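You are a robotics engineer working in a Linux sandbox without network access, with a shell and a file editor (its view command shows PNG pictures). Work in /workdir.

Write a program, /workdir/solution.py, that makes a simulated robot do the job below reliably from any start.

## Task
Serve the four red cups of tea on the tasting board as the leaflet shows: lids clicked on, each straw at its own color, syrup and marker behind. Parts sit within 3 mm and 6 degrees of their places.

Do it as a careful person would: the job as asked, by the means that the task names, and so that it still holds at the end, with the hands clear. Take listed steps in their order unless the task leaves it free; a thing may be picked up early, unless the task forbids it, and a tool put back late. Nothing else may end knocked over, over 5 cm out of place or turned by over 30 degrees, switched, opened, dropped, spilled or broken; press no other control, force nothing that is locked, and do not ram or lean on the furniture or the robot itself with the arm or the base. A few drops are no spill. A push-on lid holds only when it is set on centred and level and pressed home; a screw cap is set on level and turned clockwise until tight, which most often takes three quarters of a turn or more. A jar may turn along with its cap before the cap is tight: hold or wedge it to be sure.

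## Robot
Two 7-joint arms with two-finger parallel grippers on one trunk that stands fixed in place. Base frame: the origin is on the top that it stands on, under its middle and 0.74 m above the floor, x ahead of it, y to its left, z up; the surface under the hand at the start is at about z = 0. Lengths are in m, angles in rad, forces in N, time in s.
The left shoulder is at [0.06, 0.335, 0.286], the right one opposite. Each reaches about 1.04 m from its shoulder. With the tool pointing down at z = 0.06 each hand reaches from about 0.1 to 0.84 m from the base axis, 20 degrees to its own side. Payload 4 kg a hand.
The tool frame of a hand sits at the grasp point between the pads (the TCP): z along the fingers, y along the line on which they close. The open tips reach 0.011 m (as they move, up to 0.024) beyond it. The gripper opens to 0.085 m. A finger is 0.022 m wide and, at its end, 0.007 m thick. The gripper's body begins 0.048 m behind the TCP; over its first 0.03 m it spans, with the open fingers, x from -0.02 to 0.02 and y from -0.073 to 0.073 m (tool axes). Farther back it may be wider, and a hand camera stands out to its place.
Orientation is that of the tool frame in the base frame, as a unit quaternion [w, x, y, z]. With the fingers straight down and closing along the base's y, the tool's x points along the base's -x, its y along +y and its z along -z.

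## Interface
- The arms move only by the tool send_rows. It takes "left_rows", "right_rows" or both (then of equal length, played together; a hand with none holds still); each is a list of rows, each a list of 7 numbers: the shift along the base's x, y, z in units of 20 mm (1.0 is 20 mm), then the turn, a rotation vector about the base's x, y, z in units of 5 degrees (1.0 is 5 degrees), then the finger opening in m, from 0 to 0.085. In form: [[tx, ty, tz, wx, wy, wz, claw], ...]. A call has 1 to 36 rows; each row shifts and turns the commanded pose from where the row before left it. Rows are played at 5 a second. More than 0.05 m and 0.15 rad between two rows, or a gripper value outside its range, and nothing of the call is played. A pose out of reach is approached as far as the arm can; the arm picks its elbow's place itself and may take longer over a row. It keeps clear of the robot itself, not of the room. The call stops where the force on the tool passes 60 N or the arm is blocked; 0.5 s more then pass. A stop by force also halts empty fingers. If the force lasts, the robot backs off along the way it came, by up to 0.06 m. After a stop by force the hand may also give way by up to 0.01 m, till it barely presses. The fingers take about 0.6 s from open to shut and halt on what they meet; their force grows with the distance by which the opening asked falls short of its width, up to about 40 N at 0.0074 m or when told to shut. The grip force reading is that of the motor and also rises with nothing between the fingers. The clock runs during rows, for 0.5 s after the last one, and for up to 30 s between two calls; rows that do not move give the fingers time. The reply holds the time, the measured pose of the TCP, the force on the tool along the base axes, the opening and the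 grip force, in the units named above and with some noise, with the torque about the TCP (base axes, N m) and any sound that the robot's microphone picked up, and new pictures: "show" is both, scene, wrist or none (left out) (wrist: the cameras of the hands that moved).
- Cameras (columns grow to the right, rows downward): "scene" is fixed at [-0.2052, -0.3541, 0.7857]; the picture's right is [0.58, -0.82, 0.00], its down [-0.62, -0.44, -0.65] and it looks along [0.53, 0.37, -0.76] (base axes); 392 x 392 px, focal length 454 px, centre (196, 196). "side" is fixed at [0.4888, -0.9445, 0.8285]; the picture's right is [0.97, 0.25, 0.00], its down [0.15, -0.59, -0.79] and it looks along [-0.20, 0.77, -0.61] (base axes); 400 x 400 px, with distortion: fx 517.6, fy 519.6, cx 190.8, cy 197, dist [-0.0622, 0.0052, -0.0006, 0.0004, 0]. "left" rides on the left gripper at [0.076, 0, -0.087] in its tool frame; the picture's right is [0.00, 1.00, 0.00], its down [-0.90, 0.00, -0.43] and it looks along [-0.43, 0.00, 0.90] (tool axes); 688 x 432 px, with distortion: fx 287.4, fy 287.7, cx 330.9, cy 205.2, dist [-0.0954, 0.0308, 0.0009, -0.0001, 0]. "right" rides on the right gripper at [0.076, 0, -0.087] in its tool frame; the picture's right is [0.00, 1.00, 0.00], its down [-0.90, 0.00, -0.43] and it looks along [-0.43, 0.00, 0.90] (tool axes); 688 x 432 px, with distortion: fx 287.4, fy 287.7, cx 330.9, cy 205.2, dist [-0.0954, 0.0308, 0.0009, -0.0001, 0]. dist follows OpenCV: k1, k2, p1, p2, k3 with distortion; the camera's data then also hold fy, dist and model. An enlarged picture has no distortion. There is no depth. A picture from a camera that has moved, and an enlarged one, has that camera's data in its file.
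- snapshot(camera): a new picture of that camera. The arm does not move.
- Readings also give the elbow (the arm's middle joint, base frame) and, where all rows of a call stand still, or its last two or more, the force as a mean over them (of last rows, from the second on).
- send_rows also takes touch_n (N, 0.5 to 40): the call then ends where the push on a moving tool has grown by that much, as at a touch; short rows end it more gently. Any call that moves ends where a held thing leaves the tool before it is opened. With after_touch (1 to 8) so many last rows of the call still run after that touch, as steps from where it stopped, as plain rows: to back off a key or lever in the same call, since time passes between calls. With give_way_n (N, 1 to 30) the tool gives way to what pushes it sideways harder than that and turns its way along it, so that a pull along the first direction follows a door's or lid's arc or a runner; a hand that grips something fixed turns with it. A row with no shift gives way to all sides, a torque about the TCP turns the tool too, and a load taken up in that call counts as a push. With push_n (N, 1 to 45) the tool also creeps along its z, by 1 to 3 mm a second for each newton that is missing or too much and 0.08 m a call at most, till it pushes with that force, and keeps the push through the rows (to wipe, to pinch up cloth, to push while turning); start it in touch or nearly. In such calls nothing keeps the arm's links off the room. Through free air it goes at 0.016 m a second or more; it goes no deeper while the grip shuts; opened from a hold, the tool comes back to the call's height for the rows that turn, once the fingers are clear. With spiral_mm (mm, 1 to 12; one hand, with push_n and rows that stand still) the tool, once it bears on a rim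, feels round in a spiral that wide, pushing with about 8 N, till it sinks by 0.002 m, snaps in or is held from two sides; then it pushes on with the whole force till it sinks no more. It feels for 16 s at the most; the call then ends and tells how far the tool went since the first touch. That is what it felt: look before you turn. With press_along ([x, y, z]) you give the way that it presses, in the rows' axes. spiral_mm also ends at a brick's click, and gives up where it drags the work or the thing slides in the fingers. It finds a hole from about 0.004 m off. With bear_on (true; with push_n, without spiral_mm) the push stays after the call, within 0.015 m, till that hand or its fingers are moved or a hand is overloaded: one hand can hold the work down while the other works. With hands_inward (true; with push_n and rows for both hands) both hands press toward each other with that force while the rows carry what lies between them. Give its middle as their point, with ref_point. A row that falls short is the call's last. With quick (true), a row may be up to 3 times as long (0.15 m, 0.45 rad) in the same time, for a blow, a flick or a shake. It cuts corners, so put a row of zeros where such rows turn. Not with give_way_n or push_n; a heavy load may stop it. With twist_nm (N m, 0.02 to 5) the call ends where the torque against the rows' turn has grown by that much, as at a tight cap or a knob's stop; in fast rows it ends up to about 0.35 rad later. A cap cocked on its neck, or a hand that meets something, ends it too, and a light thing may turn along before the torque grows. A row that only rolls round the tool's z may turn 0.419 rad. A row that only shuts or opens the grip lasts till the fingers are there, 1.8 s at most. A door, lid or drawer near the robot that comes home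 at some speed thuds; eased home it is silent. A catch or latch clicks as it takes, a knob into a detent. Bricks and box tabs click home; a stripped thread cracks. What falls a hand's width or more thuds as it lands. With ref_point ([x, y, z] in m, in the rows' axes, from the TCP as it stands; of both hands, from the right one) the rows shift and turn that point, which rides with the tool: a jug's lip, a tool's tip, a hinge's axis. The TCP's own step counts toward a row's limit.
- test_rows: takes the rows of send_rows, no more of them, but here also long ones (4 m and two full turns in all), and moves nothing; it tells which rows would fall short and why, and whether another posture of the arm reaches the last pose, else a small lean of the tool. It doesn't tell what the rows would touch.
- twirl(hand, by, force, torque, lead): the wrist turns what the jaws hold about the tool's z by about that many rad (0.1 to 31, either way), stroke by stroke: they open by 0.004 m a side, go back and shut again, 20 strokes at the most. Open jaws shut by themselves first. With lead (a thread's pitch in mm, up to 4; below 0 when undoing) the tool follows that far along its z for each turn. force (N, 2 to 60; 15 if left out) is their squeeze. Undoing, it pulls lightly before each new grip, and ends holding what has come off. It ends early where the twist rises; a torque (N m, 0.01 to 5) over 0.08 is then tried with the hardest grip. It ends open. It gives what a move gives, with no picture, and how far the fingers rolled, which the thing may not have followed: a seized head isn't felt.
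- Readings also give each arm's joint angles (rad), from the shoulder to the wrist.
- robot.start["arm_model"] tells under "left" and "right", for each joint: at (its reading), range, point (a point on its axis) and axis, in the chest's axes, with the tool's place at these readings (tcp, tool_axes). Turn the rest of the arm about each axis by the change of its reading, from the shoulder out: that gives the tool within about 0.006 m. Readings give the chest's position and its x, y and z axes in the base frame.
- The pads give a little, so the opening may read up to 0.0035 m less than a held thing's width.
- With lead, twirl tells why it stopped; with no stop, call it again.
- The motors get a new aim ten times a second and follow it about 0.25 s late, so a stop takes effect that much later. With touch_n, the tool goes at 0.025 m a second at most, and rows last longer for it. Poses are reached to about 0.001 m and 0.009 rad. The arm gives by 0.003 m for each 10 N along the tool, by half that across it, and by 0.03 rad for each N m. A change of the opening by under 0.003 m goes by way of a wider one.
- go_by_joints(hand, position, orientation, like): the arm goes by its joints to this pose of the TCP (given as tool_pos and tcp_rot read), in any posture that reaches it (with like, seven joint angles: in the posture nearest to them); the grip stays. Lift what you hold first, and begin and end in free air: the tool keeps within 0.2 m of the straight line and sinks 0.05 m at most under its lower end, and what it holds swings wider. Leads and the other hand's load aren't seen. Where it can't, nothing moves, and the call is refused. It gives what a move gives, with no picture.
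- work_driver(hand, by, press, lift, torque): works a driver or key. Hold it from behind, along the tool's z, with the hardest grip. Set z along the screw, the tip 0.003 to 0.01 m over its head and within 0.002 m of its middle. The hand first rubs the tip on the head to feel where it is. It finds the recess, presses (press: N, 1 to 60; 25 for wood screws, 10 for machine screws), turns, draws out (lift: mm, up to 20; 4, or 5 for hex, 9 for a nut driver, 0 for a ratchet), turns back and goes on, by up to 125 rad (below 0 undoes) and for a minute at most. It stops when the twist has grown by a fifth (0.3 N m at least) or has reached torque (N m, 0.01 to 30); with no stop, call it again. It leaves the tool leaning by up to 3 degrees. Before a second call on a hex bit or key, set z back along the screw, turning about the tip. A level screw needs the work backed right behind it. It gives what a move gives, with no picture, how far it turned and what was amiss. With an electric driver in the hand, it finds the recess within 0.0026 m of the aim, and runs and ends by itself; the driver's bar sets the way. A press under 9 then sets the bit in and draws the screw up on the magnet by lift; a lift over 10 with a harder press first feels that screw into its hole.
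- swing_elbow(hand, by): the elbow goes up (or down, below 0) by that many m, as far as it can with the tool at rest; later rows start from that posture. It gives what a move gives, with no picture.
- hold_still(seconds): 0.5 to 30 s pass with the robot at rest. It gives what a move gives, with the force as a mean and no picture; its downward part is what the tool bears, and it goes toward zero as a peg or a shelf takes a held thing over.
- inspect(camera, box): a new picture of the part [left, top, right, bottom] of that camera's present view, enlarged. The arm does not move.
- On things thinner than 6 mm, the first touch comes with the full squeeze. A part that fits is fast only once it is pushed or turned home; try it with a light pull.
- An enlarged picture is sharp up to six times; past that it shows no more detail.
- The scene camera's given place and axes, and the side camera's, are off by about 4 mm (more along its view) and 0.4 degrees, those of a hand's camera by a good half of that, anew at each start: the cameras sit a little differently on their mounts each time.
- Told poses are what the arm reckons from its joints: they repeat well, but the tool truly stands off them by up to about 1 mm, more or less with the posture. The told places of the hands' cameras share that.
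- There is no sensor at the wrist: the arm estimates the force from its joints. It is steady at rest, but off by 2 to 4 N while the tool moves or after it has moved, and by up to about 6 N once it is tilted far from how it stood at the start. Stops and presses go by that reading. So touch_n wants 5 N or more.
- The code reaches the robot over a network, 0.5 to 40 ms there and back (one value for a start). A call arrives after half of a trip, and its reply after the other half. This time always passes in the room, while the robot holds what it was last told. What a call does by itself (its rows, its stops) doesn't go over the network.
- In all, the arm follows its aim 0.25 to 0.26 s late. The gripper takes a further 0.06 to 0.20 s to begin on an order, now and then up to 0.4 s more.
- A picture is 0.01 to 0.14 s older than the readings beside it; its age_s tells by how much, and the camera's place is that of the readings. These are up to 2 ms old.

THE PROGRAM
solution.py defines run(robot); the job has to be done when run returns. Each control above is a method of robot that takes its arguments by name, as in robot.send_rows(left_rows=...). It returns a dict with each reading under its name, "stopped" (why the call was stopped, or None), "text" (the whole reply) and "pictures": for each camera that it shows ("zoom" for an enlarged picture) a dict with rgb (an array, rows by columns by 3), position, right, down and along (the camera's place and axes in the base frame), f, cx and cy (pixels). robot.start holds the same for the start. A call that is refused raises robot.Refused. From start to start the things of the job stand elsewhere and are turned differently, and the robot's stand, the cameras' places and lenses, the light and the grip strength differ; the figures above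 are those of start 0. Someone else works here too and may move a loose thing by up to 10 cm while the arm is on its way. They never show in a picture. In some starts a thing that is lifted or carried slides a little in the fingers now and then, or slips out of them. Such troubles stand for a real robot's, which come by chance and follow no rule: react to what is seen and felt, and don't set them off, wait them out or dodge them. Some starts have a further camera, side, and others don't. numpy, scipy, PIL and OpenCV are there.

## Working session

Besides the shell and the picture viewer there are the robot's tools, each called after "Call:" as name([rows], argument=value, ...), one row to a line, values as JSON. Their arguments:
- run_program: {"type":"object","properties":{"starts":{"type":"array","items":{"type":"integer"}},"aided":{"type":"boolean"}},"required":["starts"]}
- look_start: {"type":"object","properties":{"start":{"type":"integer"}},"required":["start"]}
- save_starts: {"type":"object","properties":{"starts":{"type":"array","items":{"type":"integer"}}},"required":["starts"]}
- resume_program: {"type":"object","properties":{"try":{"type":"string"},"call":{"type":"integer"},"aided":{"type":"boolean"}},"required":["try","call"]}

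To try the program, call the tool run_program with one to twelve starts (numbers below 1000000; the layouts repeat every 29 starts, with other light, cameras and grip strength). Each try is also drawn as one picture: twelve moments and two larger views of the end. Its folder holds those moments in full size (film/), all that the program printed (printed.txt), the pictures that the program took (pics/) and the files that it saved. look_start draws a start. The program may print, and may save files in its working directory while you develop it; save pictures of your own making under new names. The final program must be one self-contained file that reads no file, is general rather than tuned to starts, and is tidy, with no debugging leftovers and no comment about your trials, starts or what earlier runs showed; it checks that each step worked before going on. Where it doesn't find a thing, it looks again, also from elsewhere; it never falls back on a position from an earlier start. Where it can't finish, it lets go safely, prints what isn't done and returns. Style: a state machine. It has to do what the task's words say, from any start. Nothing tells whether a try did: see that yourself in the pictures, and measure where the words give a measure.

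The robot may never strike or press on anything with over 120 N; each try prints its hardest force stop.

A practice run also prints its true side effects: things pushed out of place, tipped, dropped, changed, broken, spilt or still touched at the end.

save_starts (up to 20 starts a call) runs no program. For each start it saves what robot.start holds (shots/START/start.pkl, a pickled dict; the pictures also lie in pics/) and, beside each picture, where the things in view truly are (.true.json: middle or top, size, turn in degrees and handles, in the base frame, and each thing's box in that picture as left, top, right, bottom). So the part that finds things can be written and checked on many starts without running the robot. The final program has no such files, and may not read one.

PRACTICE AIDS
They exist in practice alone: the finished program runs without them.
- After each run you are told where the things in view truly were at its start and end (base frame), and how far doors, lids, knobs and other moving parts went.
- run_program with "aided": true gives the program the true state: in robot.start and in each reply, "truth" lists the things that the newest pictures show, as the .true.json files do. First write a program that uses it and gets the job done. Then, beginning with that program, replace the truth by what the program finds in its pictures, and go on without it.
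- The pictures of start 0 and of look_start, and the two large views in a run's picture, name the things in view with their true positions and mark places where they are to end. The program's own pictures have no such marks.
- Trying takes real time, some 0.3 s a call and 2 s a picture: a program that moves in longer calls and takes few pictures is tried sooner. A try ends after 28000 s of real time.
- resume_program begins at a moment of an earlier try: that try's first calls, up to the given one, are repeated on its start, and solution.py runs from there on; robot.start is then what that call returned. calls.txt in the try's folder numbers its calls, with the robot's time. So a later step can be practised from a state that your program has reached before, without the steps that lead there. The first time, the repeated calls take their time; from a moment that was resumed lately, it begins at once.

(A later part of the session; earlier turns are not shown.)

```bash
cd /workdir && cat src/h_planner.py
```

```text
# ---------------------------------------------------------------------------------------------
# Choosing hands, poses and routes
# ---------------------------------------------------------------------------------------------

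YAWS = np.arange(24) * math.tau / 24
LOOK_AHEAD = 0.055
MEETING_POINT = np.array([0.36, 0.0, 0.39])
SHUT = Grip(0.0, 0.0, 0.0, (0.0,), ())


def slant(hold):
    """The pitch of the hand at which a held part stands upright."""
    return math.atan2(hold.axes[0, 2], -hold.axes[2, 2])


def lies_across(hold):
    """Whether a part is held so that it can't be seated without a new grip."""
    return abs(slant(hold)) > 1.1


def gripped_height(hold):
    """How far up its axis a held part passes the fingertips."""
    return ((0, 0, 0.02) - hold.foot) @ hold.axes[:, 2]


def lean_toward(body, yaw):
    return math.atan2(body.axes[:, 2] @ level(yaw), body.axes[2, 2])


def gripping_yaws(body):
    """The yaws at which the fingers close square to the body's axis."""
    return bearing(body.axes[:, 2]) + YAWS[::12] if math.sin(body.lean) > 0.25 else YAWS


def pose_holding(hold, foot, yaw):
    """The pose in which a held part stands upright with its foot at this point."""
    pose = Pose(np.zeros(3), yaw, slant(hold))
    return pose.moved(foot - pose.carry(hold.foot))


def pose_gripping(hold, body, yaw):
    """The pose, at about this yaw, in which the hand has the body in this hold."""
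    yaw = max(gripping_yaws(body), key=lambda other: math.cos(other - yaw))
    pose = Pose(np.zeros(3), yaw, math.remainder(slant(hold) + lean_toward(body, yaw), math.tau))
    height = gripped_height(hold)
    return pose.moved(body.at(height) - pose.carry(hold.at(height)))


def frame_gripping(hold, body):
    """The one frame in which the hand has the body exactly in this hold."""
    axes = body.axes @ hold.axes.T
    return Frame(body.foot - axes @ hold.foot, axes)


def clearance(points, obstacles):
    middle = points.mean(0)
    reach = np.linalg.norm(points - middle, axis=1).max() + 0.03
    return min([0.03] + [obstacle.distance(points).min() for obstacle in obstacles
                         if obstacle.could_touch(middle, reach)])


def crowding(gap):
    """The cost of passing something by this gap."""
    return math.inf if gap < 0.0015 else (max(0.02 - gap, 0) / 0.008) ** 2


def way_into_the_open(body, heading, obstacles):
    """The shift at this heading that gives a lying body most room, or None if none helps."""
    axis = np.linspace(body.foot, body.at(body.shape.height), 9)
    shifts = np.outer(np.arange(0, 0.23, 0.02), level(heading))
    gaps = np.array([[obstacle.distance(axis + shift) for obstacle in obstacles
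                      if obstacle.top > axis[:, 2].min()] for shift in shifts])
    least = np.minimum(gaps[0].min(1), body.shape.radius + 0.005) - 0.001
    open_so_far = np.cumprod((gaps.min(2) > least).all(1))
    room = np.minimum(gaps.min(1), 0.03).mean(1) - 0.03 * np.linalg.norm(shifts, axis=1)
    gain = (room - room[0]) * open_so_far
    return shifts[gain.argmax()] if gain.max() > 0.002 else None


class Plan(NamedTuple):
    cost: float
    arm: Arm
    part: Part
    seat: Seat
    hold: Body
    grip: Grip
    yaw: float

    @property
    def hands_over(self):
        return lies_across(self.hold)

    def pick_pose(self):
        """Where the hand grips the part as it was last seen, just clear of the table."""
        pose = pose_gripping(self.hold, self.part.body, self.yaw)
        return pose.moved(max(0.0005 - pose.carry(self.grip.points)[:, 2].min(), 0) * UP)


class Nudge(NamedTuple):
    """The shut fingers go behind a lying part in this pose and push it along by the shift."""
    cost: float
    arm: Arm
    part: Part
    pose: Pose
    shift: np.ndarray


class Planner:
    """Keeps the hands off the things on the table, the mast and each other."""

    def __init__(self, scene, arms):
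        self.scene, self.arms = scene, arms

    def other(self, arm):
        return self.arms[1 - self.arms.index(arm)]

    def robot_gap(self, arm, pose, hand, other_pose):
        """The gap of a hand and its forearm to the mast, both arms' stands and the other arm."""
        other = self.other(arm)
        elbow, wrist, _ = arm.posture(pose)
        other_elbow, other_wrist, _ = other.posture(other_pose)
        links = np.concatenate([np.linspace(elbow, wrist, 7), np.linspace(wrist, hand.mean(0), 4)])
        rods = [MAST, *POST, (other.shoulder, other_elbow, 0.07), (other_elbow, other_wrist, 0.07),
                (other_wrist, other_pose.pos, 0.1),
                *((at_height(a.shoulder, 0.0), a.shoulder, 0.053) for a in self.arms)]
        return min(min(distance_to_rod(hand, *rod).min(),
                       distance_to_rod(links, *rod).min() - LINK_RADIUS) for rod in rods)

    def site_cost(self, arm, pose, grip, obstacles, ahead=0.0):
        """The cost of working in this pose, and of looking from above it."""
        above = pose.moved(0.09 * UP + ahead * level(pose.yaw))
        cost = arm.posture(pose)[2] + 0.5 * arm.posture(above)[2]
        if cost < math.inf:
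            hand = pose.carry(grip.points)
            floor = hand[:, 2].min() + 0.002
            cost += crowding(clearance(hand, [o for o in (*obstacles, TABLE) if o.top > floor]))
        if cost < math.inf:
            cost += max(crowding(self.robot_gap(arm, p, p.carry(grip.points[::3]),
                                                self.other(arm).rest) - 0.003) for p in (pose, above))
        return cost

    def pick_cost(self, arm, part, pose, grip, obstacles):
        """The same for taking a part; a pose like one that has failed costs more."""
        return self.site_cost(arm, pose, grip, obstacles) + sum(
            6 * math.exp(math.cos(pose.yaw - failed.yaw) - 1 - apart(pose.pos, failed.pos) / 0.02)
            for failed in part.failed_picks)

    def pick_yaws(self, arm, part, hold, grip):
        """Costs and yaws for taking a part, the best first."""
        obstacles, ranked = self.scene.obstacles(part), []
        others = [p.body for p in self.scene.parts
                  if p is not part and apart(p.body.foot, part.body.foot) < 0.1]
        axis = np.linspace(part.body.at(0.03), part.body.at(part.kind.shape.height), 6)
        for yaw in gripping_yaws(part.body):
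            pose = pose_gripping(hold, part.body, yaw)
            hidden = sum(body.hides(axis, pose.carry(CAMERA_AT)).mean() for body in others)
            ranked.append((self.pick_cost(arm, part, pose, grip, obstacles) + 2 * hidden, yaw))
        return sorted(ranked)

    def place_yaws(self, arm, seat, part, hold, grip):
        """Costs and yaws for seating a held part, the best first."""
        if slant(hold) < -0.3:
            return [(math.inf, 0.0)]
        stack = [part, *(s.part for s in (seat.below, seat.below and seat.below.below) if s)]
        obstacles = self.scene.obstacles(*stack)
        foot = self.scene.target(seat).foot + seat.kind.home * UP
        return sorted((self.site_cost(arm, pose_holding(hold, foot, yaw), grip, obstacles,
                                      LOOK_AHEAD), yaw) for yaw in YAWS)

    def direct_plans(self, seats, parts, grip):
        """Ways to take a part by its top; one that can't be seated so is set down on the way."""
        kind = seats[0].kind
        for arm, pitch in itertools.product(self.arms, grip.pitches):
            hold = kind.hold(grip, pitch)
            places = [min(self.place_yaws(arm, seat, parts[0], hold, grip)[0][0],
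                          30 if kind.stands_alone else 60) for seat in seats]
            for part in parts:
                pick, yaw = self.pick_yaws(arm, part, hold, grip)[0]
                for seat, place in zip(seats, places):
                    yield Plan(pick + place + 2.5 * abs(pitch), arm, part, seat, hold, grip, yaw)

    def rescue_plans(self, seats, part, grip):
        """Ways to take a part as it lies, in order to pass it to the other hand."""
        kind, obstacles = part.kind, self.scene.obstacles(part)
        for arm, yaw, pitch, height, depth in itertools.product(
                self.arms, gripping_yaws(part.body), grip.pitches, grip.heights, grip.depths):
            hold = kind.hold(grip, pitch - lean_toward(part.body, yaw), height, depth)
            if lies_across(hold):
                cost = (self.pick_cost(arm, part, pose_gripping(hold, part.body, yaw), grip, obstacles)
                        + 6 + 4 * abs(pitch) + 20 * abs(height - kind.shape.height / 2) - 300 * depth)
                yield from (Plan(cost, arm, part, seat, hold, grip, yaw) for seat in seats)

    def plans(self, seats, parts):
        """All ways to bring the parts to the seats; tight or rare grips only for those left over."""
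        kind, plans = parts[0].kind, []
        for grip, tight in itertools.product(kind.grips, (False, True)):
            plans += self.direct_plans(seats, parts, grip.tight if tight else grip)
            for part in filter(lambda part: part.fallen and kind.lying_grip, parts):
                plans += self.rescue_plans(seats, part, kind.lying_grip.tight if tight else kind.lying_grip)
            plans = [plan for plan in plans if plan.cost < math.inf and plan.part.label == plan.seat.label]
            parts = [part for part in parts if all(plan.part is not part for plan in plans)]
            if not parts:
                break
        return plans

    def next_plan(self, seats, parts, active):
        """The cheapest move out of the cheapest way to fill the seats; stray parts go first."""
        costed = [plan._replace(cost=plan.cost + 0.4 * (plan.arm is not active)
                                + 2 * plan.part.setbacks[plan.arm] + 4 * plan.arm.glare
                                + apart(plan.part.body.foot, self.scene.target(plan.seat).foot))
                  for plan in self.plans(seats, parts)]
        options = {(plan.part, plan.seat): plan for plan in sorted(costed, key=lambda plan: -plan.cost)}
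        ways = [[options[pair] for pair in zip(some_parts, some_seats) if pair in options]
                for some_parts in itertools.permutations(parts, min(len(parts), len(seats)))
                for some_seats in itertools.combinations(seats, len(some_parts))]
        way = min(ways, key=lambda plans: sum(plan.cost - 1000 for plan in plans))
        return min(way, key=lambda plan: (not plan.part.astray, plan.cost), default=None)

    def nudges(self, part, heading):
        """Ways to push a lying part at this heading; beside a wall, the fingers' edge will do."""
        body, obstacles = part.body, self.scene.obstacles(part)
        shift = way_into_the_open(body, heading, obstacles)
        if shift is None:
            return
        rear = min(body.foot, body.at(body.shape.height), key=lambda end: end @ shift)
        floor = max(body.surface()[:, 2].min(), 0.0)
        behind = at_height(rear - 0.017 * level(heading), floor + 0.001 + tip_reach(SHUT.opening))
        for arm, yaw, aside in itertools.product(self.arms, heading + YAWS[6::12],
                                                 np.linspace(-0.012, 0.012, 13)):
            pose = Pose(behind + aside * level(yaw), yaw, 0.0)
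            cost = max(self.site_cost(arm, pose.moved(share * shift), SHUT, obstacles)
                       for share in (0.0, 0.33, 0.67, 1.0))
            if cost < math.inf:
                yield Nudge(cost + 1000 * abs(aside) + part.setbacks[arm], arm, part, pose, shift)

    def next_nudge(self, parts):
        """The best way to get one of the long parts that lie out of grasp into the open."""
        for part, veer in itertools.product(parts, (0.0, 0.03, 0.06, 0.1, 0.15, 0.22, 0.3)):
            if part.body.lean > 1.0 and part.kind in (STRAWS, SYRUP, MARKERS):
                headings = {bearing(part.body.axes[:, 2]) + side * veer + back
                            for side in (-1, 1) for back in (0.0, math.pi)}
                if nudges := [nudge for heading in headings for nudge in self.nudges(part, heading)]:
                    return min(nudges, key=lambda nudge: nudge.cost)
        return None

    @staticmethod
    def offers(arm, hold):
        """Poses in which a hand holds out a part with its top toward the other hand."""
        angle = slant(hold)
        for share, swing in itertools.product((0.5, 0.4, 0.6), (0.0, 0.3, -0.3)):
            yield Pose(MEETING_POINT, arm.sign * (math.copysign(math.pi / 2, angle) + swing),
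                       share * angle)

    def taking_holds(self, plan, offered):
        """Holds in which the other hand can take the offered part and seat it, the best first.

        With the two hands crosswise, the taker's camera sees best how the part has slid.
        """
        giver, taker, kind = plan.arm, self.other(plan.arm), plan.part.kind
        hand = spatial.cKDTree(giver.pos + hand_points(plan.grip.width) @ giver.axes.T)
        ranked = []
        for pitch in SEATING_PITCHES:
            upright = kind.hold(kind.grip, pitch)
            place = min(self.place_yaws(taker, plan.seat, plan.part, upright, kind.grip)[0][0], 30)
            for spin in YAWS[::6]:
                hold = replace(upright, axes=upright.axes @ turned(spin * UP))
                frame = frame_gripping(hold, offered)
                gap = hand.query(frame.pos + kind.grip.points @ frame.axes.T)[0].min()
                parallel = abs(frame.axes[:, 1] @ giver.axes[:, 1])
                ranked.append((place + 2.5 * pitch + crowding(gap) + 8 * parallel
                               - 0.3 * frame.axes[0, 0], hold))
        return [hold for cost, hold in sorted(ranked, key=lambda pair: pair[0]) if cost < math.inf]

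    def way_out(self, part, held):
        """The least level shift that takes a held part from under the rims of the others."""
        rims = [other.block for other in self.scene.parts if other is not part and not other.fallen]
        shifts = (distance * level(yaw) for distance in np.arange(0, 0.03, 0.003) for yaw in YAWS)
        points = held.surface()
        return next((shift for shift in shifts if clearance(points + shift, rims) > 0.002), 0 * UP)

    def free_spots(self, plan, hold):
        """Poses that put the held part on the open table where it is easy to take up again."""
        obstacles = self.scene.obstacles(plan.part)
        cells = PLAN[::15, ::15].reshape(-1, 3).astype(float)
        bases = [Block(point, 0.3, 0.14) for point in (np.zeros(3), *(a.shoulder for a in self.arms))]
        room = np.min([obstacle.distance(cells + 0.01 * UP) for obstacle in obstacles + bases], 0)
        off = np.linalg.norm(cells - self.scene.board.foot, axis=1)
        usable = (room > 0.044) & (cells[:, 0] > 0.1) & (off < 0.33)
        for cell in cells[usable][np.argsort((off - 5 * np.minimum(room, 0.08))[usable])]:
            poses = [Pose(cell + 0.025 * UP, yaw, 0.0) if lies_across(hold)
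                     else pose_holding(hold, cell, yaw) for yaw in YAWS[::2]]
            costs = [self.site_cost(plan.arm, pose, plan.grip, obstacles) for pose in poses]
            if min(costs) < 2:
                yield poses[np.argmin(costs)]

    def route(self, arm, goal, points, obstacles):
        """Legs that go up, across and down, no higher than the points of the tool need."""
        start, other_pose = arm.pose, self.other(arm).pose
        for z in np.arange(min(start.pos[2], goal.pos[2]), 0.47, 0.025):
            ends = start.lifted_to(min(z + 0.1, max(z, goal.pos[2]))), goal.lifted_to(z)
            sweep = arm.sweep(*ends)
            poses = arm.steps(sweep, 0.8)[1:-1]
            in_reach = [arm.posture(pose)[2] < math.inf for pose in poses]
            if in_reach == sorted(in_reach) and all(
                    clearance(pose.carry(points), obstacles) > 0.017
                    and self.robot_gap(arm, pose, pose.carry(points[::3]), other_pose) > 0.003
                    for pose in poses):
                legs = [arm.line(start, ends[0]), sweep, arm.line(ends[1], goal)]
                if arm.would_pass(legs):
                    return legs
        return None

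    def vantages(self, arm, point, height, yaw):
        """Poses from which the camera sees the point from about this height and yaw, best first."""
        ranked = []
        offsets = [np.zeros(3)] + [distance * level(angle) for distance in (0.06, 0.13, 0.21, 0.3)
                                   for angle in YAWS[::3]]
        for swing, pitch in itertools.product((0, 0.3, -0.3, 0.6, -0.6, 1.0, -1.0), (0.0, 0.15, 0.3)):
            turn = Pose(np.zeros(3), yaw + swing, pitch)
            sight = turn.axes @ (-0.3, 0.0, 0.954)
            for offset in offsets:
                eye = at_height(point + offset, height)
                pose = turn.moved(eye - turn.carry(CAMERA_AT))
                cost = (abs(swing) + 0.5 * pitch + 3 * np.linalg.norm(offset)
                        + 8 * np.sum((unit(point - eye) - sight) ** 2))
                ranked.append((cost + 3 * arm.posture(pose)[2], pose))
        other_pose, hand = self.other(arm).pose, hand_points(FULLY_OPEN)[::3]
        obstacles = self.scene.obstacles()
        return (pose for cost, pose in sorted(ranked, key=lambda pair: pair[0])
                if cost < math.inf and clearance(pose.carry(hand), obstacles) > 0.025
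                and self.robot_gap(arm, pose, pose.carry(hand), other_pose) > 0.03)
```

```bash
cd /workdir && cat src/k_job.py
```

```text
# ---------------------------------------------------------------------------------------------
# The state machine
# ---------------------------------------------------------------------------------------------

MOST_STEPS, MOST_SETBACKS, MOST_SETBACKS_FOR_A_PART = 300, 12, 10
OPENING_ON_LID = 0.038


class State(enum.Enum):
    SURVEY = enum.auto()
    CHOOSE = enum.auto()
    APPROACH = enum.auto()
    GRASP = enum.auto()
    CARRY = enum.auto()
    AIM = enum.auto()
    INSERT = enum.auto()
    PRESS = enum.auto()
    RELEASE = enum.auto()
    REVIEW = enum.auto()
    FINISH = enum.auto()
    RECOVER = enum.auto()
    SEARCH = enum.auto()
    OFFER = enum.auto()
    TAKE = enum.auto()
    SET_DOWN = enum.auto()
    NUDGE = enum.auto()
    DONE = enum.auto()


class Job:
    """Each state is a method of the same name that returns the next state."""

    def __init__(self, robot):
        self.robot = robot
        self.arms = [Arm(robot, "right"), Arm(robot, "left")]
        self.scene = Scene()
        self.planner = Planner(self.scene, self.arms)
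        self.plan = None            # the move that is under way
        self.hold = None            # the part in the fingers, in tool coordinates
        self.push = self.hover_view = None
        self.place_yaw = self.goal = None
        self.setbacks = self.misses = 0

    def run(self):
        state = State.SURVEY
        for step in itertools.count():
            if state is State.DONE:
                return
            if step > MOST_STEPS or self.setbacks > MOST_SETBACKS:
                state = State.FINISH
            try:
                state = getattr(self, state.name.lower())()
            except (Setback, self.robot.Refused) as setback:
                print(f"{state.name.lower()}: {setback}")
                self.setbacks += 1
                state = State.DONE if state is State.FINISH else State.RECOVER

    # ----- the part in hand -----

    @property
    def held(self):
        """The held part in the base frame."""
        return self.hold and self.hold.carried(self.arm.pos, self.arm.axes)

    @property
    def gripping(self):
        return self.hold and self.arm.width > (self.plan.grip.width + self.plan.grip.squeeze) / 2

    def check_grip(self):
        if not self.gripping:
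            raise Setback(f"the {self.plan.part.kind.name} has left the fingers")

    def close_on(self, arm, body, grip):
        """Grip a body and return the hold; the fingers centre it and turn it square to them."""
        arm.grip(grip.squeeze)
        if abs(arm.width - grip.width) > 0.003:
            raise Setback(f"the fingers closed to {arm.width} m on the {self.plan.part.kind.name}")
        hold = body.relative_to(arm.pos, arm.axes)
        height, axes = gripped_height(hold), Pose(UP, 0.0, slant(hold)).axes.T
        return Body(PINCHED_CUP if body.shape is CUP else body.shape,
                    hold.at(height) * (1, 0, 1) - height * axes[:, 2], axes)

    def see_held(self):
        """Measure how the part sits in the fingers."""
        arm, held = self.arm, self.held
        view = arm.look(held, 0.012)
        pivot = held.at(gripped_height(self.hold) + 0.004)
        kept, slid = (fit(held, [view], freedoms(shift, turn, arm.axes), pivot) for shift, turn in (
            ((0.0004, 0.0004, 0.0004), (0.004, 0.004, 0)), ((0.002, 0.0004, 0.004), (0.004, 0.08, 0))))
        seen = slid if slid.support > kept.support + 0.04 else kept
        if seen.support < 0.3:
            raise Setback(f"the {self.plan.part.kind.name} can't be made out in the fingers")
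        self.hold = seen.body.relative_to(arm.pos, arm.axes)

    # ----- moving and looking -----

    def tool_points(self):
        if self.hold is None:
            return hand_points(self.arm.opening)
        return np.concatenate([hand_points(self.plan.grip.width), self.hold.surface()])

    def obstacles(self):
        return [TABLE, *self.scene.obstacles(*([self.plan.part] if self.hold else []))]

    def raised_clear(self, pose):
        """The pose, raised till the hand and what it holds are clear of everything."""
        points, obstacles = self.tool_points(), self.obstacles()
        while clearance(pose.carry(points), obstacles) < 0.02 and pose.pos[2] < 0.4:
            pose = pose.moved(0.005 * UP)
        return pose

    def rise(self):
        pose = self.arm.pose
        self.arm.shift(max(self.raised_clear(pose).pos[2] - pose.pos[2], 0.02) * UP)

    def follow_route(self, goals):
        """Go to the first of the goals that a route leads to, and return it."""
        arm = self.arm
        if arm.askew:
            arm.unwind(MEETING_POINT)
        for goal in goals:
            if legs := self.planner.route(arm, goal, self.tool_points(), self.obstacles()):
                arm.go(legs, 0.6 if self.hold else 1.0)
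                return goal
        return None

    def travel(self, goals):
        """The same, with a second try from a better posture."""
        goals = list(itertools.islice(goals, 6))
        reached = self.follow_route(goals)
        if not reached:
            if self.hold:
                self.arm.read(self.robot.swing_elbow(hand=self.arm.side, by=0.3))
            else:
                self.park(self.arm)
            reached = self.follow_route(goals)
        if not reached:
            raise Setback(f"the {self.arm.side} arm has no way there")
        return reached

    def park(self, arm):
        """Take an empty hand to its side."""
        self.arm = arm
        there = np.linalg.norm(arm.pos - arm.rest.pos) < 0.07 or (
            not arm.askew and self.follow_route([arm.rest]))
        if not there or abs(arm.joints[2]) > 0.6:
            arm.unwind(arm.rest.pos)

    def use(self, arm):
        """Work with this arm from now on; the other one waits at its side."""
        self.park(self.planner.other(arm))
        self.arm = arm
        if arm.wound_up:
            self.park(arm)

    def use_arm_for(self, point):
        self.use(min(self.arms, key=lambda arm: abs(apart(point, arm.shoulder) - 0.4)
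                     + 0.12 * (arm is not self.arm) + 2 * arm.glare))

    def view_from(self, point, height, yaw):
        if not self.hold:
            self.arm.opening = FULLY_OPEN
        self.travel(self.planner.vantages(self.arm, point, height, yaw))
        return self.arm.look()

    def views_round(self, point, height, body=None):
        """Pictures of a point from above and from three sides, as far as the hand gets there."""
        self.use_arm_for(point)
        self.arm.opening, views = FULLY_OPEN, []
        for turn, aside in ((0.0, 0.4), (1.0, 0.0), (2.0, 0.4), (4.0, 0.4)):
            yaw = self.arm.sign * turn
            vantages = self.planner.vantages(self.arm, point - aside * height * level(yaw), height, yaw)
            if self.follow_route(itertools.islice(vantages, 4)):
                views.append(self.arm.look(body, 0.03))
        return views

    def find_board(self):
        """Look for the board from above till it shows; returns the views."""
        views = []
        spots = [np.array([0.28, y, 0.0]) for y in (-0.15, 0.1, -0.4)]
        for spot in ([self.scene.board.foot] if self.scene.board else []) + spots:
            views.append(self.view_from(spot, 0.45, 0.0))
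            if self.scene.track_board(views[-1:], self.held):
                return views
        raise Setback("the board is nowhere to be seen")

    def see_part(self, views, leeway):
        """Refit the planned part.  If it isn't there, it is lost from now on."""
        part = self.plan.part
        seen = self.scene.sight(part, views, leeway)
        if seen.support > 0.35:
            part.body = seen.body
        else:
            part.setbacks[self.arm] += 1
            self.scene.lose(part)
        return seen.support > 0.35

    def see_seated(self, seat, views):
        """Check a seated part; if the views leave doubt, find the board anew and look all round."""
        if self.scene.shows_seated(seat, views):
            return True
        self.find_board()
        body = seat.part.body
        if self.scene.shows_seated(seat, self.views_round(body.middle, 0.27, body)):
            return True
        self.scene.lose(seat.part)
        return False

    # ----- the states of the plain course -----

    def survey(self):
        """Calibrate both cameras on the board and find every part."""
        views = []
        for arm in self.arms:
            self.use(arm)
            if self.scene.board is None:
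                views += self.find_board()
            rings, side = self.scene.board.foot, np.array([0.0, arm.sign, 0.0])
            views.append(self.view_from(rings + 0.2 * side + (0.08, 0, 0), 0.44, 0.0))
            close = [self.view_from(rings + shift * side + (ahead, 0, 0), 0.31, arm.sign * yaw)
                     for ahead, shift, yaw in ((0.06, 0.05, 0.0), (0.0, 0.02, 1.57), (-0.03, 0.07, 3.0))]
            if not (self.scene.calibrate(arm, close) and self.scene.track_board(close)):
                self.scene.board = None
                raise Setback("the views of the board don't agree")
            views += close
        more = [(rings + (ahead, aside, 0), yaw) for yaw in (0.0, 1.57)
                for ahead, aside in ((0.17, -0.2), (-0.05, -0.3), (-0.05, 0.25), (0.17, 0.1))]
        while missing := self.scene.take_stock(views):
            if not more:
                print("not found:", ", ".join(kind.name for kind in missing))
                break
            spot, yaw = more.pop(0)
            self.use_arm_for(spot)
            views.append(self.view_from(spot, 0.33, self.arm.sign * yaw))
        return State.CHOOSE

    def choose(self):
        """Take up the first step of the leaflet that is not done."""
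        if self.scene.lost:
            return State.SEARCH
        for kind in LEAFLET_ORDER:
            seats = [seat for seat in self.scene.seats if seat.kind is kind and not seat.part
                     and (not seat.below or seat.below.part)]
            parts = [part for part in self.scene.free_parts(kind)
                     if sum(part.setbacks.values()) < MOST_SETBACKS_FOR_A_PART]
            self.plan = seats and parts and self.planner.next_plan(seats, parts, self.arm)
            if self.plan:
                self.use(self.plan.arm)
                return State.APPROACH
            self.push = seats and self.planner.next_nudge(parts)
            if self.push:
                return State.NUDGE
        return State.REVIEW

    def approach(self):
        """Hover over the part and look at it."""
        plan, arm, part = self.plan, self.arm, self.plan.part
        arm.opening, hovers = plan.grip.opening, {}
        for cost, yaw in self.planner.pick_yaws(arm, part, plan.hold, plan.grip)[:6]:
            if cost < math.inf:
                pose = pose_gripping(plan.hold, part.body, yaw)
                lift = part.block.top + 0.025 - pose.carry(plan.grip.points)[:, 2].min()
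                hovers[self.raised_clear(pose.moved(lift * UP))] = yaw
        self.plan = plan._replace(yaw=hovers[self.travel(hovers)])
        self.hover_view = arm.look(part.body, 0.016)
        if not self.see_part([self.hover_view], 0.004):
            return State.SEARCH
        if part.kind is STRAWS and not self.scene.check_colour(part, self.hover_view):
            return State.CHOOSE
        return State.GRASP

    def grasp(self):
        """Go down round the part, look once more, grip it and lift it."""
        plan, arm, part = self.plan, self.arm, self.plan.part
        goal = plan.pick_pose()
        arm.settle(goal.lifted_to(arm.pos[2]), tolerance=0.0008)
        if arm.feel((goal.pos[2] + 0.001 - arm.pos[2]) * UP) and arm.pos[2] > goal.pos[2] + 0.002:
            raise Setback(f"the fingers met something on their way round the {part.kind.name}")
        arm.ease_off()
        view = arm.look(part.body)
        if not (self.see_part([view], 0.001) and self.see_part([self.hover_view, view], 0.001)):
            return State.SEARCH
        arm.settle(plan.pick_pose(), tolerance=0.0006)
        if plan.hands_over and plan.grip.width < 0.01:
            arm.feel(-0.003 * UP, 0.001)
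            arm.ease_off()
        self.hold, self.misses = self.close_on(arm, part.body, plan.grip), 0
        if plan.hands_over and part.kind is STRAWS and gripped_height(self.hold) > STRAW.height / 2:
            self.hold = self.hold.flipped()
        if part.astray and (aside := self.planner.way_out(part, self.held)).any():
            arm.feel(aside + 0.002 * UP, 0.003)
        arm.shift(0.035 * UP, 0.008)
        return State.OFFER if plan.hands_over else State.CARRY

    def carry(self):
        """Bring the part to where the camera sees both it and its place."""
        (_, arm, part, seat, _, grip, _), stands = self.plan, {}
        foot = self.scene.target(seat).foot + (seat.kind.entry + 0.025) * UP
        for cost, yaw in self.planner.place_yaws(arm, seat, part, self.hold, grip)[:6]:
            if cost < math.inf:
                pose = self.raised_clear(pose_holding(self.hold, foot, yaw))
                for _ in range(4):
                    pose = self.raised_clear(pose.moved(LOOK_AHEAD / 4 * level(yaw)))
                stands[pose] = yaw
        if not stands:
            return State.SET_DOWN
        self.place_yaw = stands[self.travel(stands)]
        self.check_grip()
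        return State.AIM

    def aim(self):
        """Measure the part in the fingers and its place, with one camera from one pose."""
        seat, scene, arm = self.plan.seat, self.scene, self.arm
        self.see_held()
        if abs(slant(self.hold) - arm.pose.pitch) > 0.1:
            return State.CARRY
        target = scene.target(seat)
        stack = [seat.below.part] if seat.below else []
        seen = fit(target, [arm.look(target)], freedoms((0.002, 0.002, 0.0007)),
                   blockers=[*scene.blockers(self.plan.part, *stack), self.held])
        if seen.support < 0.35:
            self.find_board()
            raise Setback(f"the place for {seat.name} was not where it had been")
        self.goal = seen.body.foot
        return State.INSERT

    def insert(self):
        """Line the part up, lower it till it touches, and press a lid home."""
        seat, kind, arm = self.plan.seat, self.plan.seat.kind, self.arm
        mouth = self.goal + (kind.entry + 0.006) * UP
        above = pose_holding(self.hold, mouth, self.place_yaw).lifted_to(arm.pos[2])
        arm.go([arm.line(arm.pose, above)], 0.5)
        self.see_held()
        over = pose_holding(self.hold, mouth, self.place_yaw)
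        if arm.feel((over.pos[2] - arm.pos[2]) * UP):
            raise Setback(f"{seat.name} met something on its way down")
        arm.settle(over, self.hold.foot)
        arm.heard_click = False
        home = self.lower_home()
        if not home and self.misses and kind in (SYRUP, MARKERS):
            arm.feel_for_hole()
            home = self.lower_home()
        if not home:
            raise Setback(f"{seat.name} stopped short of its place")
        return State.PRESS if kind is LIDS and not arm.press_till_click() else State.RELEASE

    def lower_home(self):
        """Lower the part till it touches.  True if it is then as deep as it belongs."""
        kind = self.plan.seat.kind
        depth = self.goal[2] + kind.home
        self.arm.feel((depth - 0.005 - self.held.foot[2]) * UP, 0.003)
        self.check_grip()
        return self.held.foot[2] - depth < 0.003 + (kind.entry - kind.home) / 4

    def press(self):
        """A lid that slid in the fingers before it clicked gets their tips on its rim."""
        arm, lid = self.arm, self.plan.part
        self.let_go()
        self.rise()
        arm.grip(OPENING_ON_LID)
        tips = arm.pose.carry(fingertips(OPENING_ON_LID))
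        lowest = tips[tips[:, 2] < tips[:, 2].min() + 0.001].mean(0)
        arm.settle(arm.pose.moved(lid.body.at(0.016) - lowest), tolerance=0.0008)
        arm.feel(-0.011 * UP, 0.003)
        if not arm.press_till_click():
            raise Setback(f"{self.plan.seat.name} did not click")
        return State.RELEASE

    def let_go(self):
        part = self.plan.part
        self.arm.ease_off()
        self.arm.grip(self.plan.grip.opening)
        part.body, self.hold = Body(part.kind.shape, self.goal + part.kind.home * UP), None

    def release(self):
        """Let go, draw back and see how the part sits."""
        seat, part = self.plan.seat, self.plan.part
        self.let_go()
        seat.part, self.plan = part, None
        self.rise()
        return State.CHOOSE if self.see_seated(seat, [self.arm.look(part.body)]) else State.SEARCH

    def review(self):
        """Look over the board once more; a straw in its place vouches for its lid and cup."""
        seats = [seat for seat in self.scene.seats if seat.part and seat.kind not in (CUPS, LIDS)]
        views = self.views_round(self.scene.board.foot, 0.33) if seats else []
        return State.FINISH if all(self.see_seated(seat, views) for seat in seats) else State.SEARCH

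    def finish(self):
        """Say what is not done, let go and take the hands away."""
        for seat in self.scene.seats:
            if not seat.part:
                print(f"not done: {seat.name}")
        if not self.scene.seats:
            print("not done: anything")
        if self.gripping:
            self.set_down()
        self.hold = None
        self.rise()
        self.use(self.arm)
        self.park(self.arm)
        return State.DONE

    # ----- the states that put things right -----

    def recover(self):
        """Get clear after a setback, then try again with or without the part in hand."""
        plan = self.plan
        if not self.scene.seats:
            return State.SURVEY
        if not plan:
            return State.CHOOSE
        plan.part.setbacks[plan.arm] += 1
        if self.gripping:
            self.misses += 1
            self.rise()
            return State.SET_DOWN if self.misses > 3 else State.OFFER if plan.hands_over else State.CARRY
        if not self.hold:
            plan.part.failed_picks.append(plan.pick_pose())
        plan.part.body, self.hold = self.held or plan.part.body, None
        self.arm.grip(plan.grip.opening)
        self.scene.lose(plan.part)
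        return State.SEARCH

    def search(self):
        """Look for a lost part round where it was last, then farther off."""
        scene, part, self.plan = self.scene, self.scene.lost[0], None
        last = at_height(part.body.middle, 0.03)
        self.rise()
        for centre in [last, *(last + 0.18 * level(angle) for angle in YAWS[::6])]:
            views = self.views_round(centre, 0.3)
            scene.track_board(views)
            if any(scene.confirm(part, guess, self.views_round(guess.middle, 0.25, guess))
                   for guess in scene.guesses(part, views, centre)):
                break
        else:
            print(f"a {part.kind.name} is nowhere to be seen")
        scene.lost.remove(part)
        return State.CHOOSE

    def offer(self):
        """Hold out a part that was picked up lying, with its top toward the other hand."""
        arm = self.arm
        for pose in self.planner.offers(arm, self.hold):
            if self.follow_route([replace(pose, pitch=0.0)]) and arm.go_by_joints(pose, arm.joints):
                self.check_grip()
                return State.TAKE
        raise Setback(f"the {arm.side} hand can't hold out the {self.plan.part.kind.name}")

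    def take(self):
        """Let the other hand take the offered part by its top."""
        giver, taker, grip = self.arm, self.planner.other(self.arm), self.plan.part.kind.grip
        hold, opening = self.reach_for(taker), self.plan.grip.opening
        try:
            body = self.held
            pivot = body.at(gripped_height(self.hold))
            for distance, shift, turn in ((0.05, 0.003, 0.07), (0.0, 0.001, 0.01)):
                frame = frame_gripping(hold, body)
                if taker.feel(frame.pos + distance * body.axes[:, 2] - taker.pos):
                    raise Setback("the hands met")
                seen = fit(body, [taker.look(body, 0.008 + 3 * shift)],
                           freedoms((shift, 0.0002, shift), (0.003, turn, 0.003), giver.axes), pivot)
                if seen.support < 0.3:
                    raise Setback(f"the offered {self.plan.part.kind.name} can't be made out")
                body = seen.body
                frame = frame_gripping(hold, body)
                taker.settle(Frame(frame.pos + distance * body.axes[:, 2], frame.axes), tolerance=0.0006)
            self.hold, self.arm = self.close_on(taker, body, grip), taker
            self.plan = self.plan._replace(arm=taker, hold=hold, grip=grip)
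        finally:
            empty = self.planner.other(self.arm)
            empty.grip(opening if empty is giver else grip.opening)
            empty.shift(-0.09 * empty.axes[:, 2])
            empty.unwind(empty.rest.pos)
            self.arm.unwind(MEETING_POINT)
        return State.CARRY

    def reach_for(self, taker):
        """Bring a hand before the offered part; returns the hold in which it is to take it."""
        offered, holds = self.held, self.planner.taking_holds(self.plan, self.held)
        taker.grip(self.plan.part.kind.grip.opening)
        for hold in holds[:6]:
            frame = frame_gripping(hold, offered)
            if taker.go_by_joints(Frame(frame.pos + 0.1 * offered.axes[:, 2], frame.axes),
                                  like=[0.2, 0.3, 0.0, 1.6, 0.0, 1.4, 0.0]):
                return hold
        raise Setback(f"the {taker.side} hand can't reach the offered part")

    def set_down(self):
        """Put the part on a free spot of the table near its place, to be picked up anew."""
        arm, part = self.arm, self.plan.part
        hovers = self.planner.free_spots(self.plan, self.hold)
        self.follow_route(map(self.raised_clear, itertools.islice(hovers, 12)))
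        arm.feel(-(arm.pose.carry(self.tool_points())[:, 2].min() + 0.004) * UP, 0.008)
        arm.ease_off()
        part.body, self.hold = replace(self.held, shape=part.kind.shape), None
        arm.grip(self.plan.grip.opening)
        self.scene.lose(part)
        return State.SEARCH

    def nudge(self):
        """Push a part that lies too close to something lengthwise into the open."""
        _, arm, part, pose, shift = self.push
        part.setbacks[arm] += 2
        self.use(arm)
        arm.opening = SHUT.opening
        arm.settle(self.travel([self.raised_clear(pose.moved(0.02 * UP))]))
        self.scene.lose(part)
        arm.feel((pose.pos[2] - 0.008 - arm.pos[2]) * UP, 0.004)
        if arm.pos[2] > pose.pos[2] + 0.003:
            raise Setback(f"the fingers met something on their way behind the {part.kind.name}")
        arm.ease_off()
        arm.shift(0.0015 * UP)
        start = arm.pos
        arm.feel(shift, force=12)
        part.body = replace(part.body, foot=part.body.foot + arm.pos - start)
        return State.SEARCH


def run(robot):
    Job(robot).run()
```

```bash
cd /workdir && cp -r src src_050 && awk 'length > 100 {print FILENAME":"FNR": "length}' src/[a-k]_*.py | tr '\n' ' '; echo; cat src/z_debug.py; cat fin.py; cat sm.sh
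```

```text
src/a_geometry.py:75: 105 src/a_geometry.py:194: 101 src/c_outlines.py:126: 102 src/c_outlines.py:231: 104 src/d_kinds.py:13: 103 src/e_search.py:97: 103 src/e_search.py:245: 104 src/e_search.py:246: 105 src/f_arm.py:70: 102 src/g_scene.py:37: 101 src/g_scene.py:49: 102 src/g_scene.py:58: 104 src/g_scene.py:112: 101 src/g_scene.py:155: 105 src/g_scene.py:165: 106 src/g_scene.py:248: 101 src/g_scene.py:277: 105 src/g_scene.py:279: 102 src/g_scene.py:280: 103 src/g_scene.py:344: 102 src/g_scene.py:362: 102 src/g_scene.py:388: 104 src/h_planner.py:139: 102 src/h_planner.py:189: 103 src/h_planner.py:190: 102 src/h_planner.py:194: 101 src/h_planner.py:199: 108 src/h_planner.py:200: 107 src/h_planner.py:212: 104 src/h_planner.py:242: 101 src/h_planner.py:285: 102 src/h_planner.py:318: 102 src/k_job.py:90: 103 src/k_job.py:173: 104 src/k_job.py:222: 105 src/k_job.py:418: 105 src/k_job.py:463: 101 src/k_job.py:468: 105 


# ---- debug ----
import pickle, time, traceback
_log = open('log.txt', 'w'); _G = {'truth': {}, 'n': 0, 'clock': 0, 'job': None, 'views': [], 'state': ''}
def L(*a): _print(f"{_G['clock']:6.1f}", *a, file=_log, flush=True)
def _mm(v): return np.round(np.asarray(v, float) * 1000, 1).tolist()
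_print = print
def print(*a): _print(*a); L('!!', *a)
class _Robot:
    def __init__(s, r): s.r = r; s.start = r.start; s.Refused = r.Refused; s.note(r.start)
    def note(s, rep):
        _G['clock'] = rep.get('clock', _G['clock'])
        if rep.get('truth'): _G['truth'] = rep['truth']
    def __getattr__(s, name):
        def call(**k):
            _G['n'] += 1
            if _G['n'] > 1600: raise RuntimeError('call cap')
            try: rep = getattr(s.r, name)(**k)
            except s.Refused as e: L(f"   #{_G['n']} REFUSED", name, str(e)[:200]); raise
            s.note(rep)
            if name == 'test_rows':
                if 'fall short' in rep['text'] and _G.get('lt') != _G['clock']: _G['lt'] = _G['clock']; L('   test:', rep['text'][:200].replace('\n', ' | '))
                return rep
            extra = [l for l in rep['text'].split('\n') if not l.startswith(('clock', 'left', 'right', 'chest'))]
            if name == 'send_rows':
                sd = 'left' if 'left_rows' in k else 'right'; rows = k[sd + '_rows']
                L(f"   #{_G['n']} {sd[0]} {len(rows)}r", _mm(rep[sd + '_tool_pos']), 'F', rep[sd + '_contact_force'], 'w', rep[sd + '_width'], rep[sd + '_grip_force'], 'el', round(rep[sd + '_elbow'][2], 2), np.round(rep[sd + '_joint angles'], 2).tolist() if len(rows) > 9 else '', {x: k[x] for x in k if 'rows' not in x} or '', ' | '.join(extra).replace('the force on the tool changed by as much as was asked', 'TOUCH').replace("; the commanded pose now lies on the row's line as far along as the tool got", '')[:200])
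            elif name in ('swing_elbow', 'go_by_joints'):
                sd = k['hand']; L(f"   #{_G['n']} {name}", k.get('by', ''), _mm(rep[sd + '_tool_pos']), 'el', rep[sd + '_elbow'], np.round(rep[sd + '_joint angles'], 2).tolist(), ' | '.join(extra)[:200])
            return rep
        return call
def _near(body):
    name = {CUP: 'sample cup', PINCHED_CUP: 'sample cup', LID: 'cup lid', STRAW: 'straw', BOTTLE: 'bottle', MARKER: 'marker', BOARD: 'board'}.get(body.shape)
    c = body.at(body.shape.height / 2)
    ts = [t for t in _G['truth'] or [] if name and name in t['name']]
    if not ts: return ''
    t = min(ts, key=lambda t: np.linalg.norm(t['centre'] - c))
    return f"true {_mm(t['centre'])} tilt {t['tilt']} err {_mm(c - t['centre'])}"
_names = {CUP: 'cup', PINCHED_CUP: 'pcup', LID: 'lid', STRAW: 'straw', BOTTLE: 'bottle', MARKER: 'marker', BOARD: 'board', RING: 'ring', BIG_HOLE: 'big', SMALL_HOLE: 'small'}
_fit = fit
def fit(body, views, freedom, pivot=None, blockers=()):
    r = _fit(body, views, freedom, pivot, blockers)
    if _G['state'] not in ('survey',) and not _G.get('quiet'):
        L('   fit', _names[body.shape], [v.n for v in views], round(float(r.support), 2), _mm(r.body.foot), 'd', _mm(r.body.foot - body.foot), 'lean', np.round(np.degrees(r.body.axes[:2, 2]), 1).tolist(), _near(r.body))
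        _G['fits'].append((_G['state'], _names[body.shape], [v.n for v in views], r.body.foot, r.body.axes, r.support, body.foot, body.axes))
    return r
_G['fits'] = []
_sightings, _standing = Scene.sightings, Scene.standing
def _st(self, *a):
    _G['quiet'] = True; r = _standing(self, *a); _G['quiet'] = False
    return r
def _si(self, part, views, centre, reach, hints):
    _G['quiet'] = True; r = list(_sightings(self, part, views, centre, reach, hints)); _G['quiet'] = False
    _G.setdefault('finds', []).append(dict(kind=part.kind.name, label=part.label, views=[v.n for v in views], centre=centre, reach=reach, hints=[(h.foot, h.axes) for h in hints], truth=_G['truth'],
        board=(self.board.foot, self.board.axes), stands=[vars(b) for b in self.stands], parts=[(p.kind.name, p.label, p.body.foot, p.body.axes) for p in self.parts]))
    for s in r[:3 if reach > 0.1 else 1]:
        L('   sight', reach, part.kind.name, [v.n for v in views], round(float(s.support), 2), _mm(s.body.middle), 'lean', round(math.degrees(s.body.lean)), _near(s.body))
    if r: _G['fits'].append((_G['state'], _names[r[0].body.shape], [v.n for v in views], r[0].body.foot, r[0].body.axes, r[0].support, 0, 0))
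    return iter(r)
Scene.sightings, Scene.standing = _si, _st
_cc = Scene.check_colour
def _cl(self, straw, view):
    L('   colour', straw.label, {k: round(float(v), 2) for k, v in colours_at([view], np.linspace(straw.body.at(0.03), straw.body.at(0.09), 12)).items()})
    return _cc(self, straw, view)
Scene.check_colour = _cl
_vinit = View.__init__
def _vi(self, picture, arm):
    _vinit(self, picture, arm); self.n = len(_G['views'])
    p = {k: v for k, v in picture.items() if k != 'rgb'}
    _G['views'].append(dict(pic=p, png=cv2.imencode('.png', picture['rgb'])[1], side=arm.side, pos=arm.pos, axes=arm.axes, width=arm.width, truth=_G['truth'], state=_G['state'], call=_G['n']))
View.__init__ = _vi
def _wrap(name):
    f = getattr(Job, name)
    def g(self):
        _G['state'] = name; p = self.plan; _G[name] = _G.get(name, 0) + 1
        L(name.upper(), *([p.seat.name, p.arm.side, 'cost', round(p.cost, 1), 'yaw', round(p.yaw, 2), 'slant', round(slant(p.hold), 2), 'h', round(gripped_height(p.hold), 3), _mm(p.part.body.foot), 'lean', round(p.part.body.lean, 2)] if name == 'approach' else []))
        r = f(self)
        if name == 'survey':
            for a in self.arms: L('   fix', a.side, _mm(a.camera_fix), a.colour_gains.round(2))
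            for q in self.scene.parts: L('   part', q.kind.name, q.label, _mm(q.body.foot))
        return r
    setattr(Job, name, g)
_np = Planner.next_plan
def _npl(self, seats, parts, active):
    r = _np(self, seats, parts, active)
    for p in parts:
        if p.astray and (not r or not r.part.astray):
            L('   NOPLAN', p.kind.name, _mm(p.body.middle), 'lean', round(math.degrees(p.body.lean)))
            sc = self.scene; _G.setdefault('noplan', []).append(dict(part=sc.parts.index(p), seated=[sc.parts.index(s.part) if s.part else None for s in sc.seats], board=(sc.board.foot, sc.board.axes), parts=[(q.kind.name, q.label, q.body.foot, q.body.axes) for q in sc.parts], view=len(_G['views']) - 1))
    return r
Planner.next_plan = _npl
for _s in State:
    if _s is not State.DONE: _wrap(_s.name.lower())
def run(robot):
    robot = _Robot(robot); job = _G['job'] = Job(robot); t = time.process_time()
    try: job.run()
    except Exception: L(traceback.format_exc()); _print(traceback.format_exc()[-600:])
    _print(_verdict(robot, job))
    _print('calls', _G['n'], 'views', len(_G['views']), 'clock', _G['clock'], 'cpu', round(time.process_time() - t), 'setbacks', job.setbacks)
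    pickle.dump(dict(views=_G['views'], fits=_G['fits'], finds=_G.get('finds', []), noplan=_G.get('noplan', []), fix={a.side: a.camera_fix for a in job.arms}, gains={a.side: a.colour_gains for a in job.arms}), open('dump.pkl', 'wb'))

def _verdict(robot, job):
    return 'searches %d' % _G.get('search', 0)
# fin.py RUN... : the review pictures of runs, cropped round the board
from off import *
import sys
ims=[];names=[]
for run in sys.argv[1:]:
    D=Dump(run); ns=[i for i,v in enumerate(D.d['views']) if v['state']=='review'][-4:]
    seats=[f for f in D.fits if f[0]=='review']
    if not seats: print(run,'no review'); continue
    pts=np.array([f[3]+(0,0,z) for f in seats for z in (0.0,0.08)])
    best=None
    for n in ns[::-1]:
        v=D.view(n); p=v.lens.project(pts); sh=v.shows(pts).mean()
        sc=sh+0.0005*np.ptp(p,axis=0).max()+0.3*np.hypot(*(v.lens.origin-pts.mean(0))[:2])
        if best is None or sc>best[0]: best=(sc,v,p)
    _,v,p=best; c=(p.min(0)+p.max(0))/2; s=int(np.ptp(p,axis=0).max()*1.25)+30
    im=cv2.getRectSubPix(v.rgb.astype(np.uint8),(s,s),(float(c[0]),float(c[1])))
    ims.append(cv2.resize(im,(400,400),interpolation=cv2.INTER_CUBIC)); names.append(run)
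sheet(ims,'a.png',4,1.0,names)
#!/bin/bash
# sm.sh RUN : the recovery story of a run
grep -E "NOPLAN|DROP|SET_DOWN|sight|OFFER|TAKE|NUDGE|!!|REFUSED|Traceback|Error|APPROACH.*lean (0\.[1-9]|[1-9])|leant|limit" runs/$1/log.txt | grep -v "not done\|sight 0.2\|held thing left" | tr -d ',' | sed -E 's/  */ /g; s/; the commanded pose.*//; s/stopped in row [0-9]+ \([a-z]+ hand\)://' | cut -c1-${2:-150}
```

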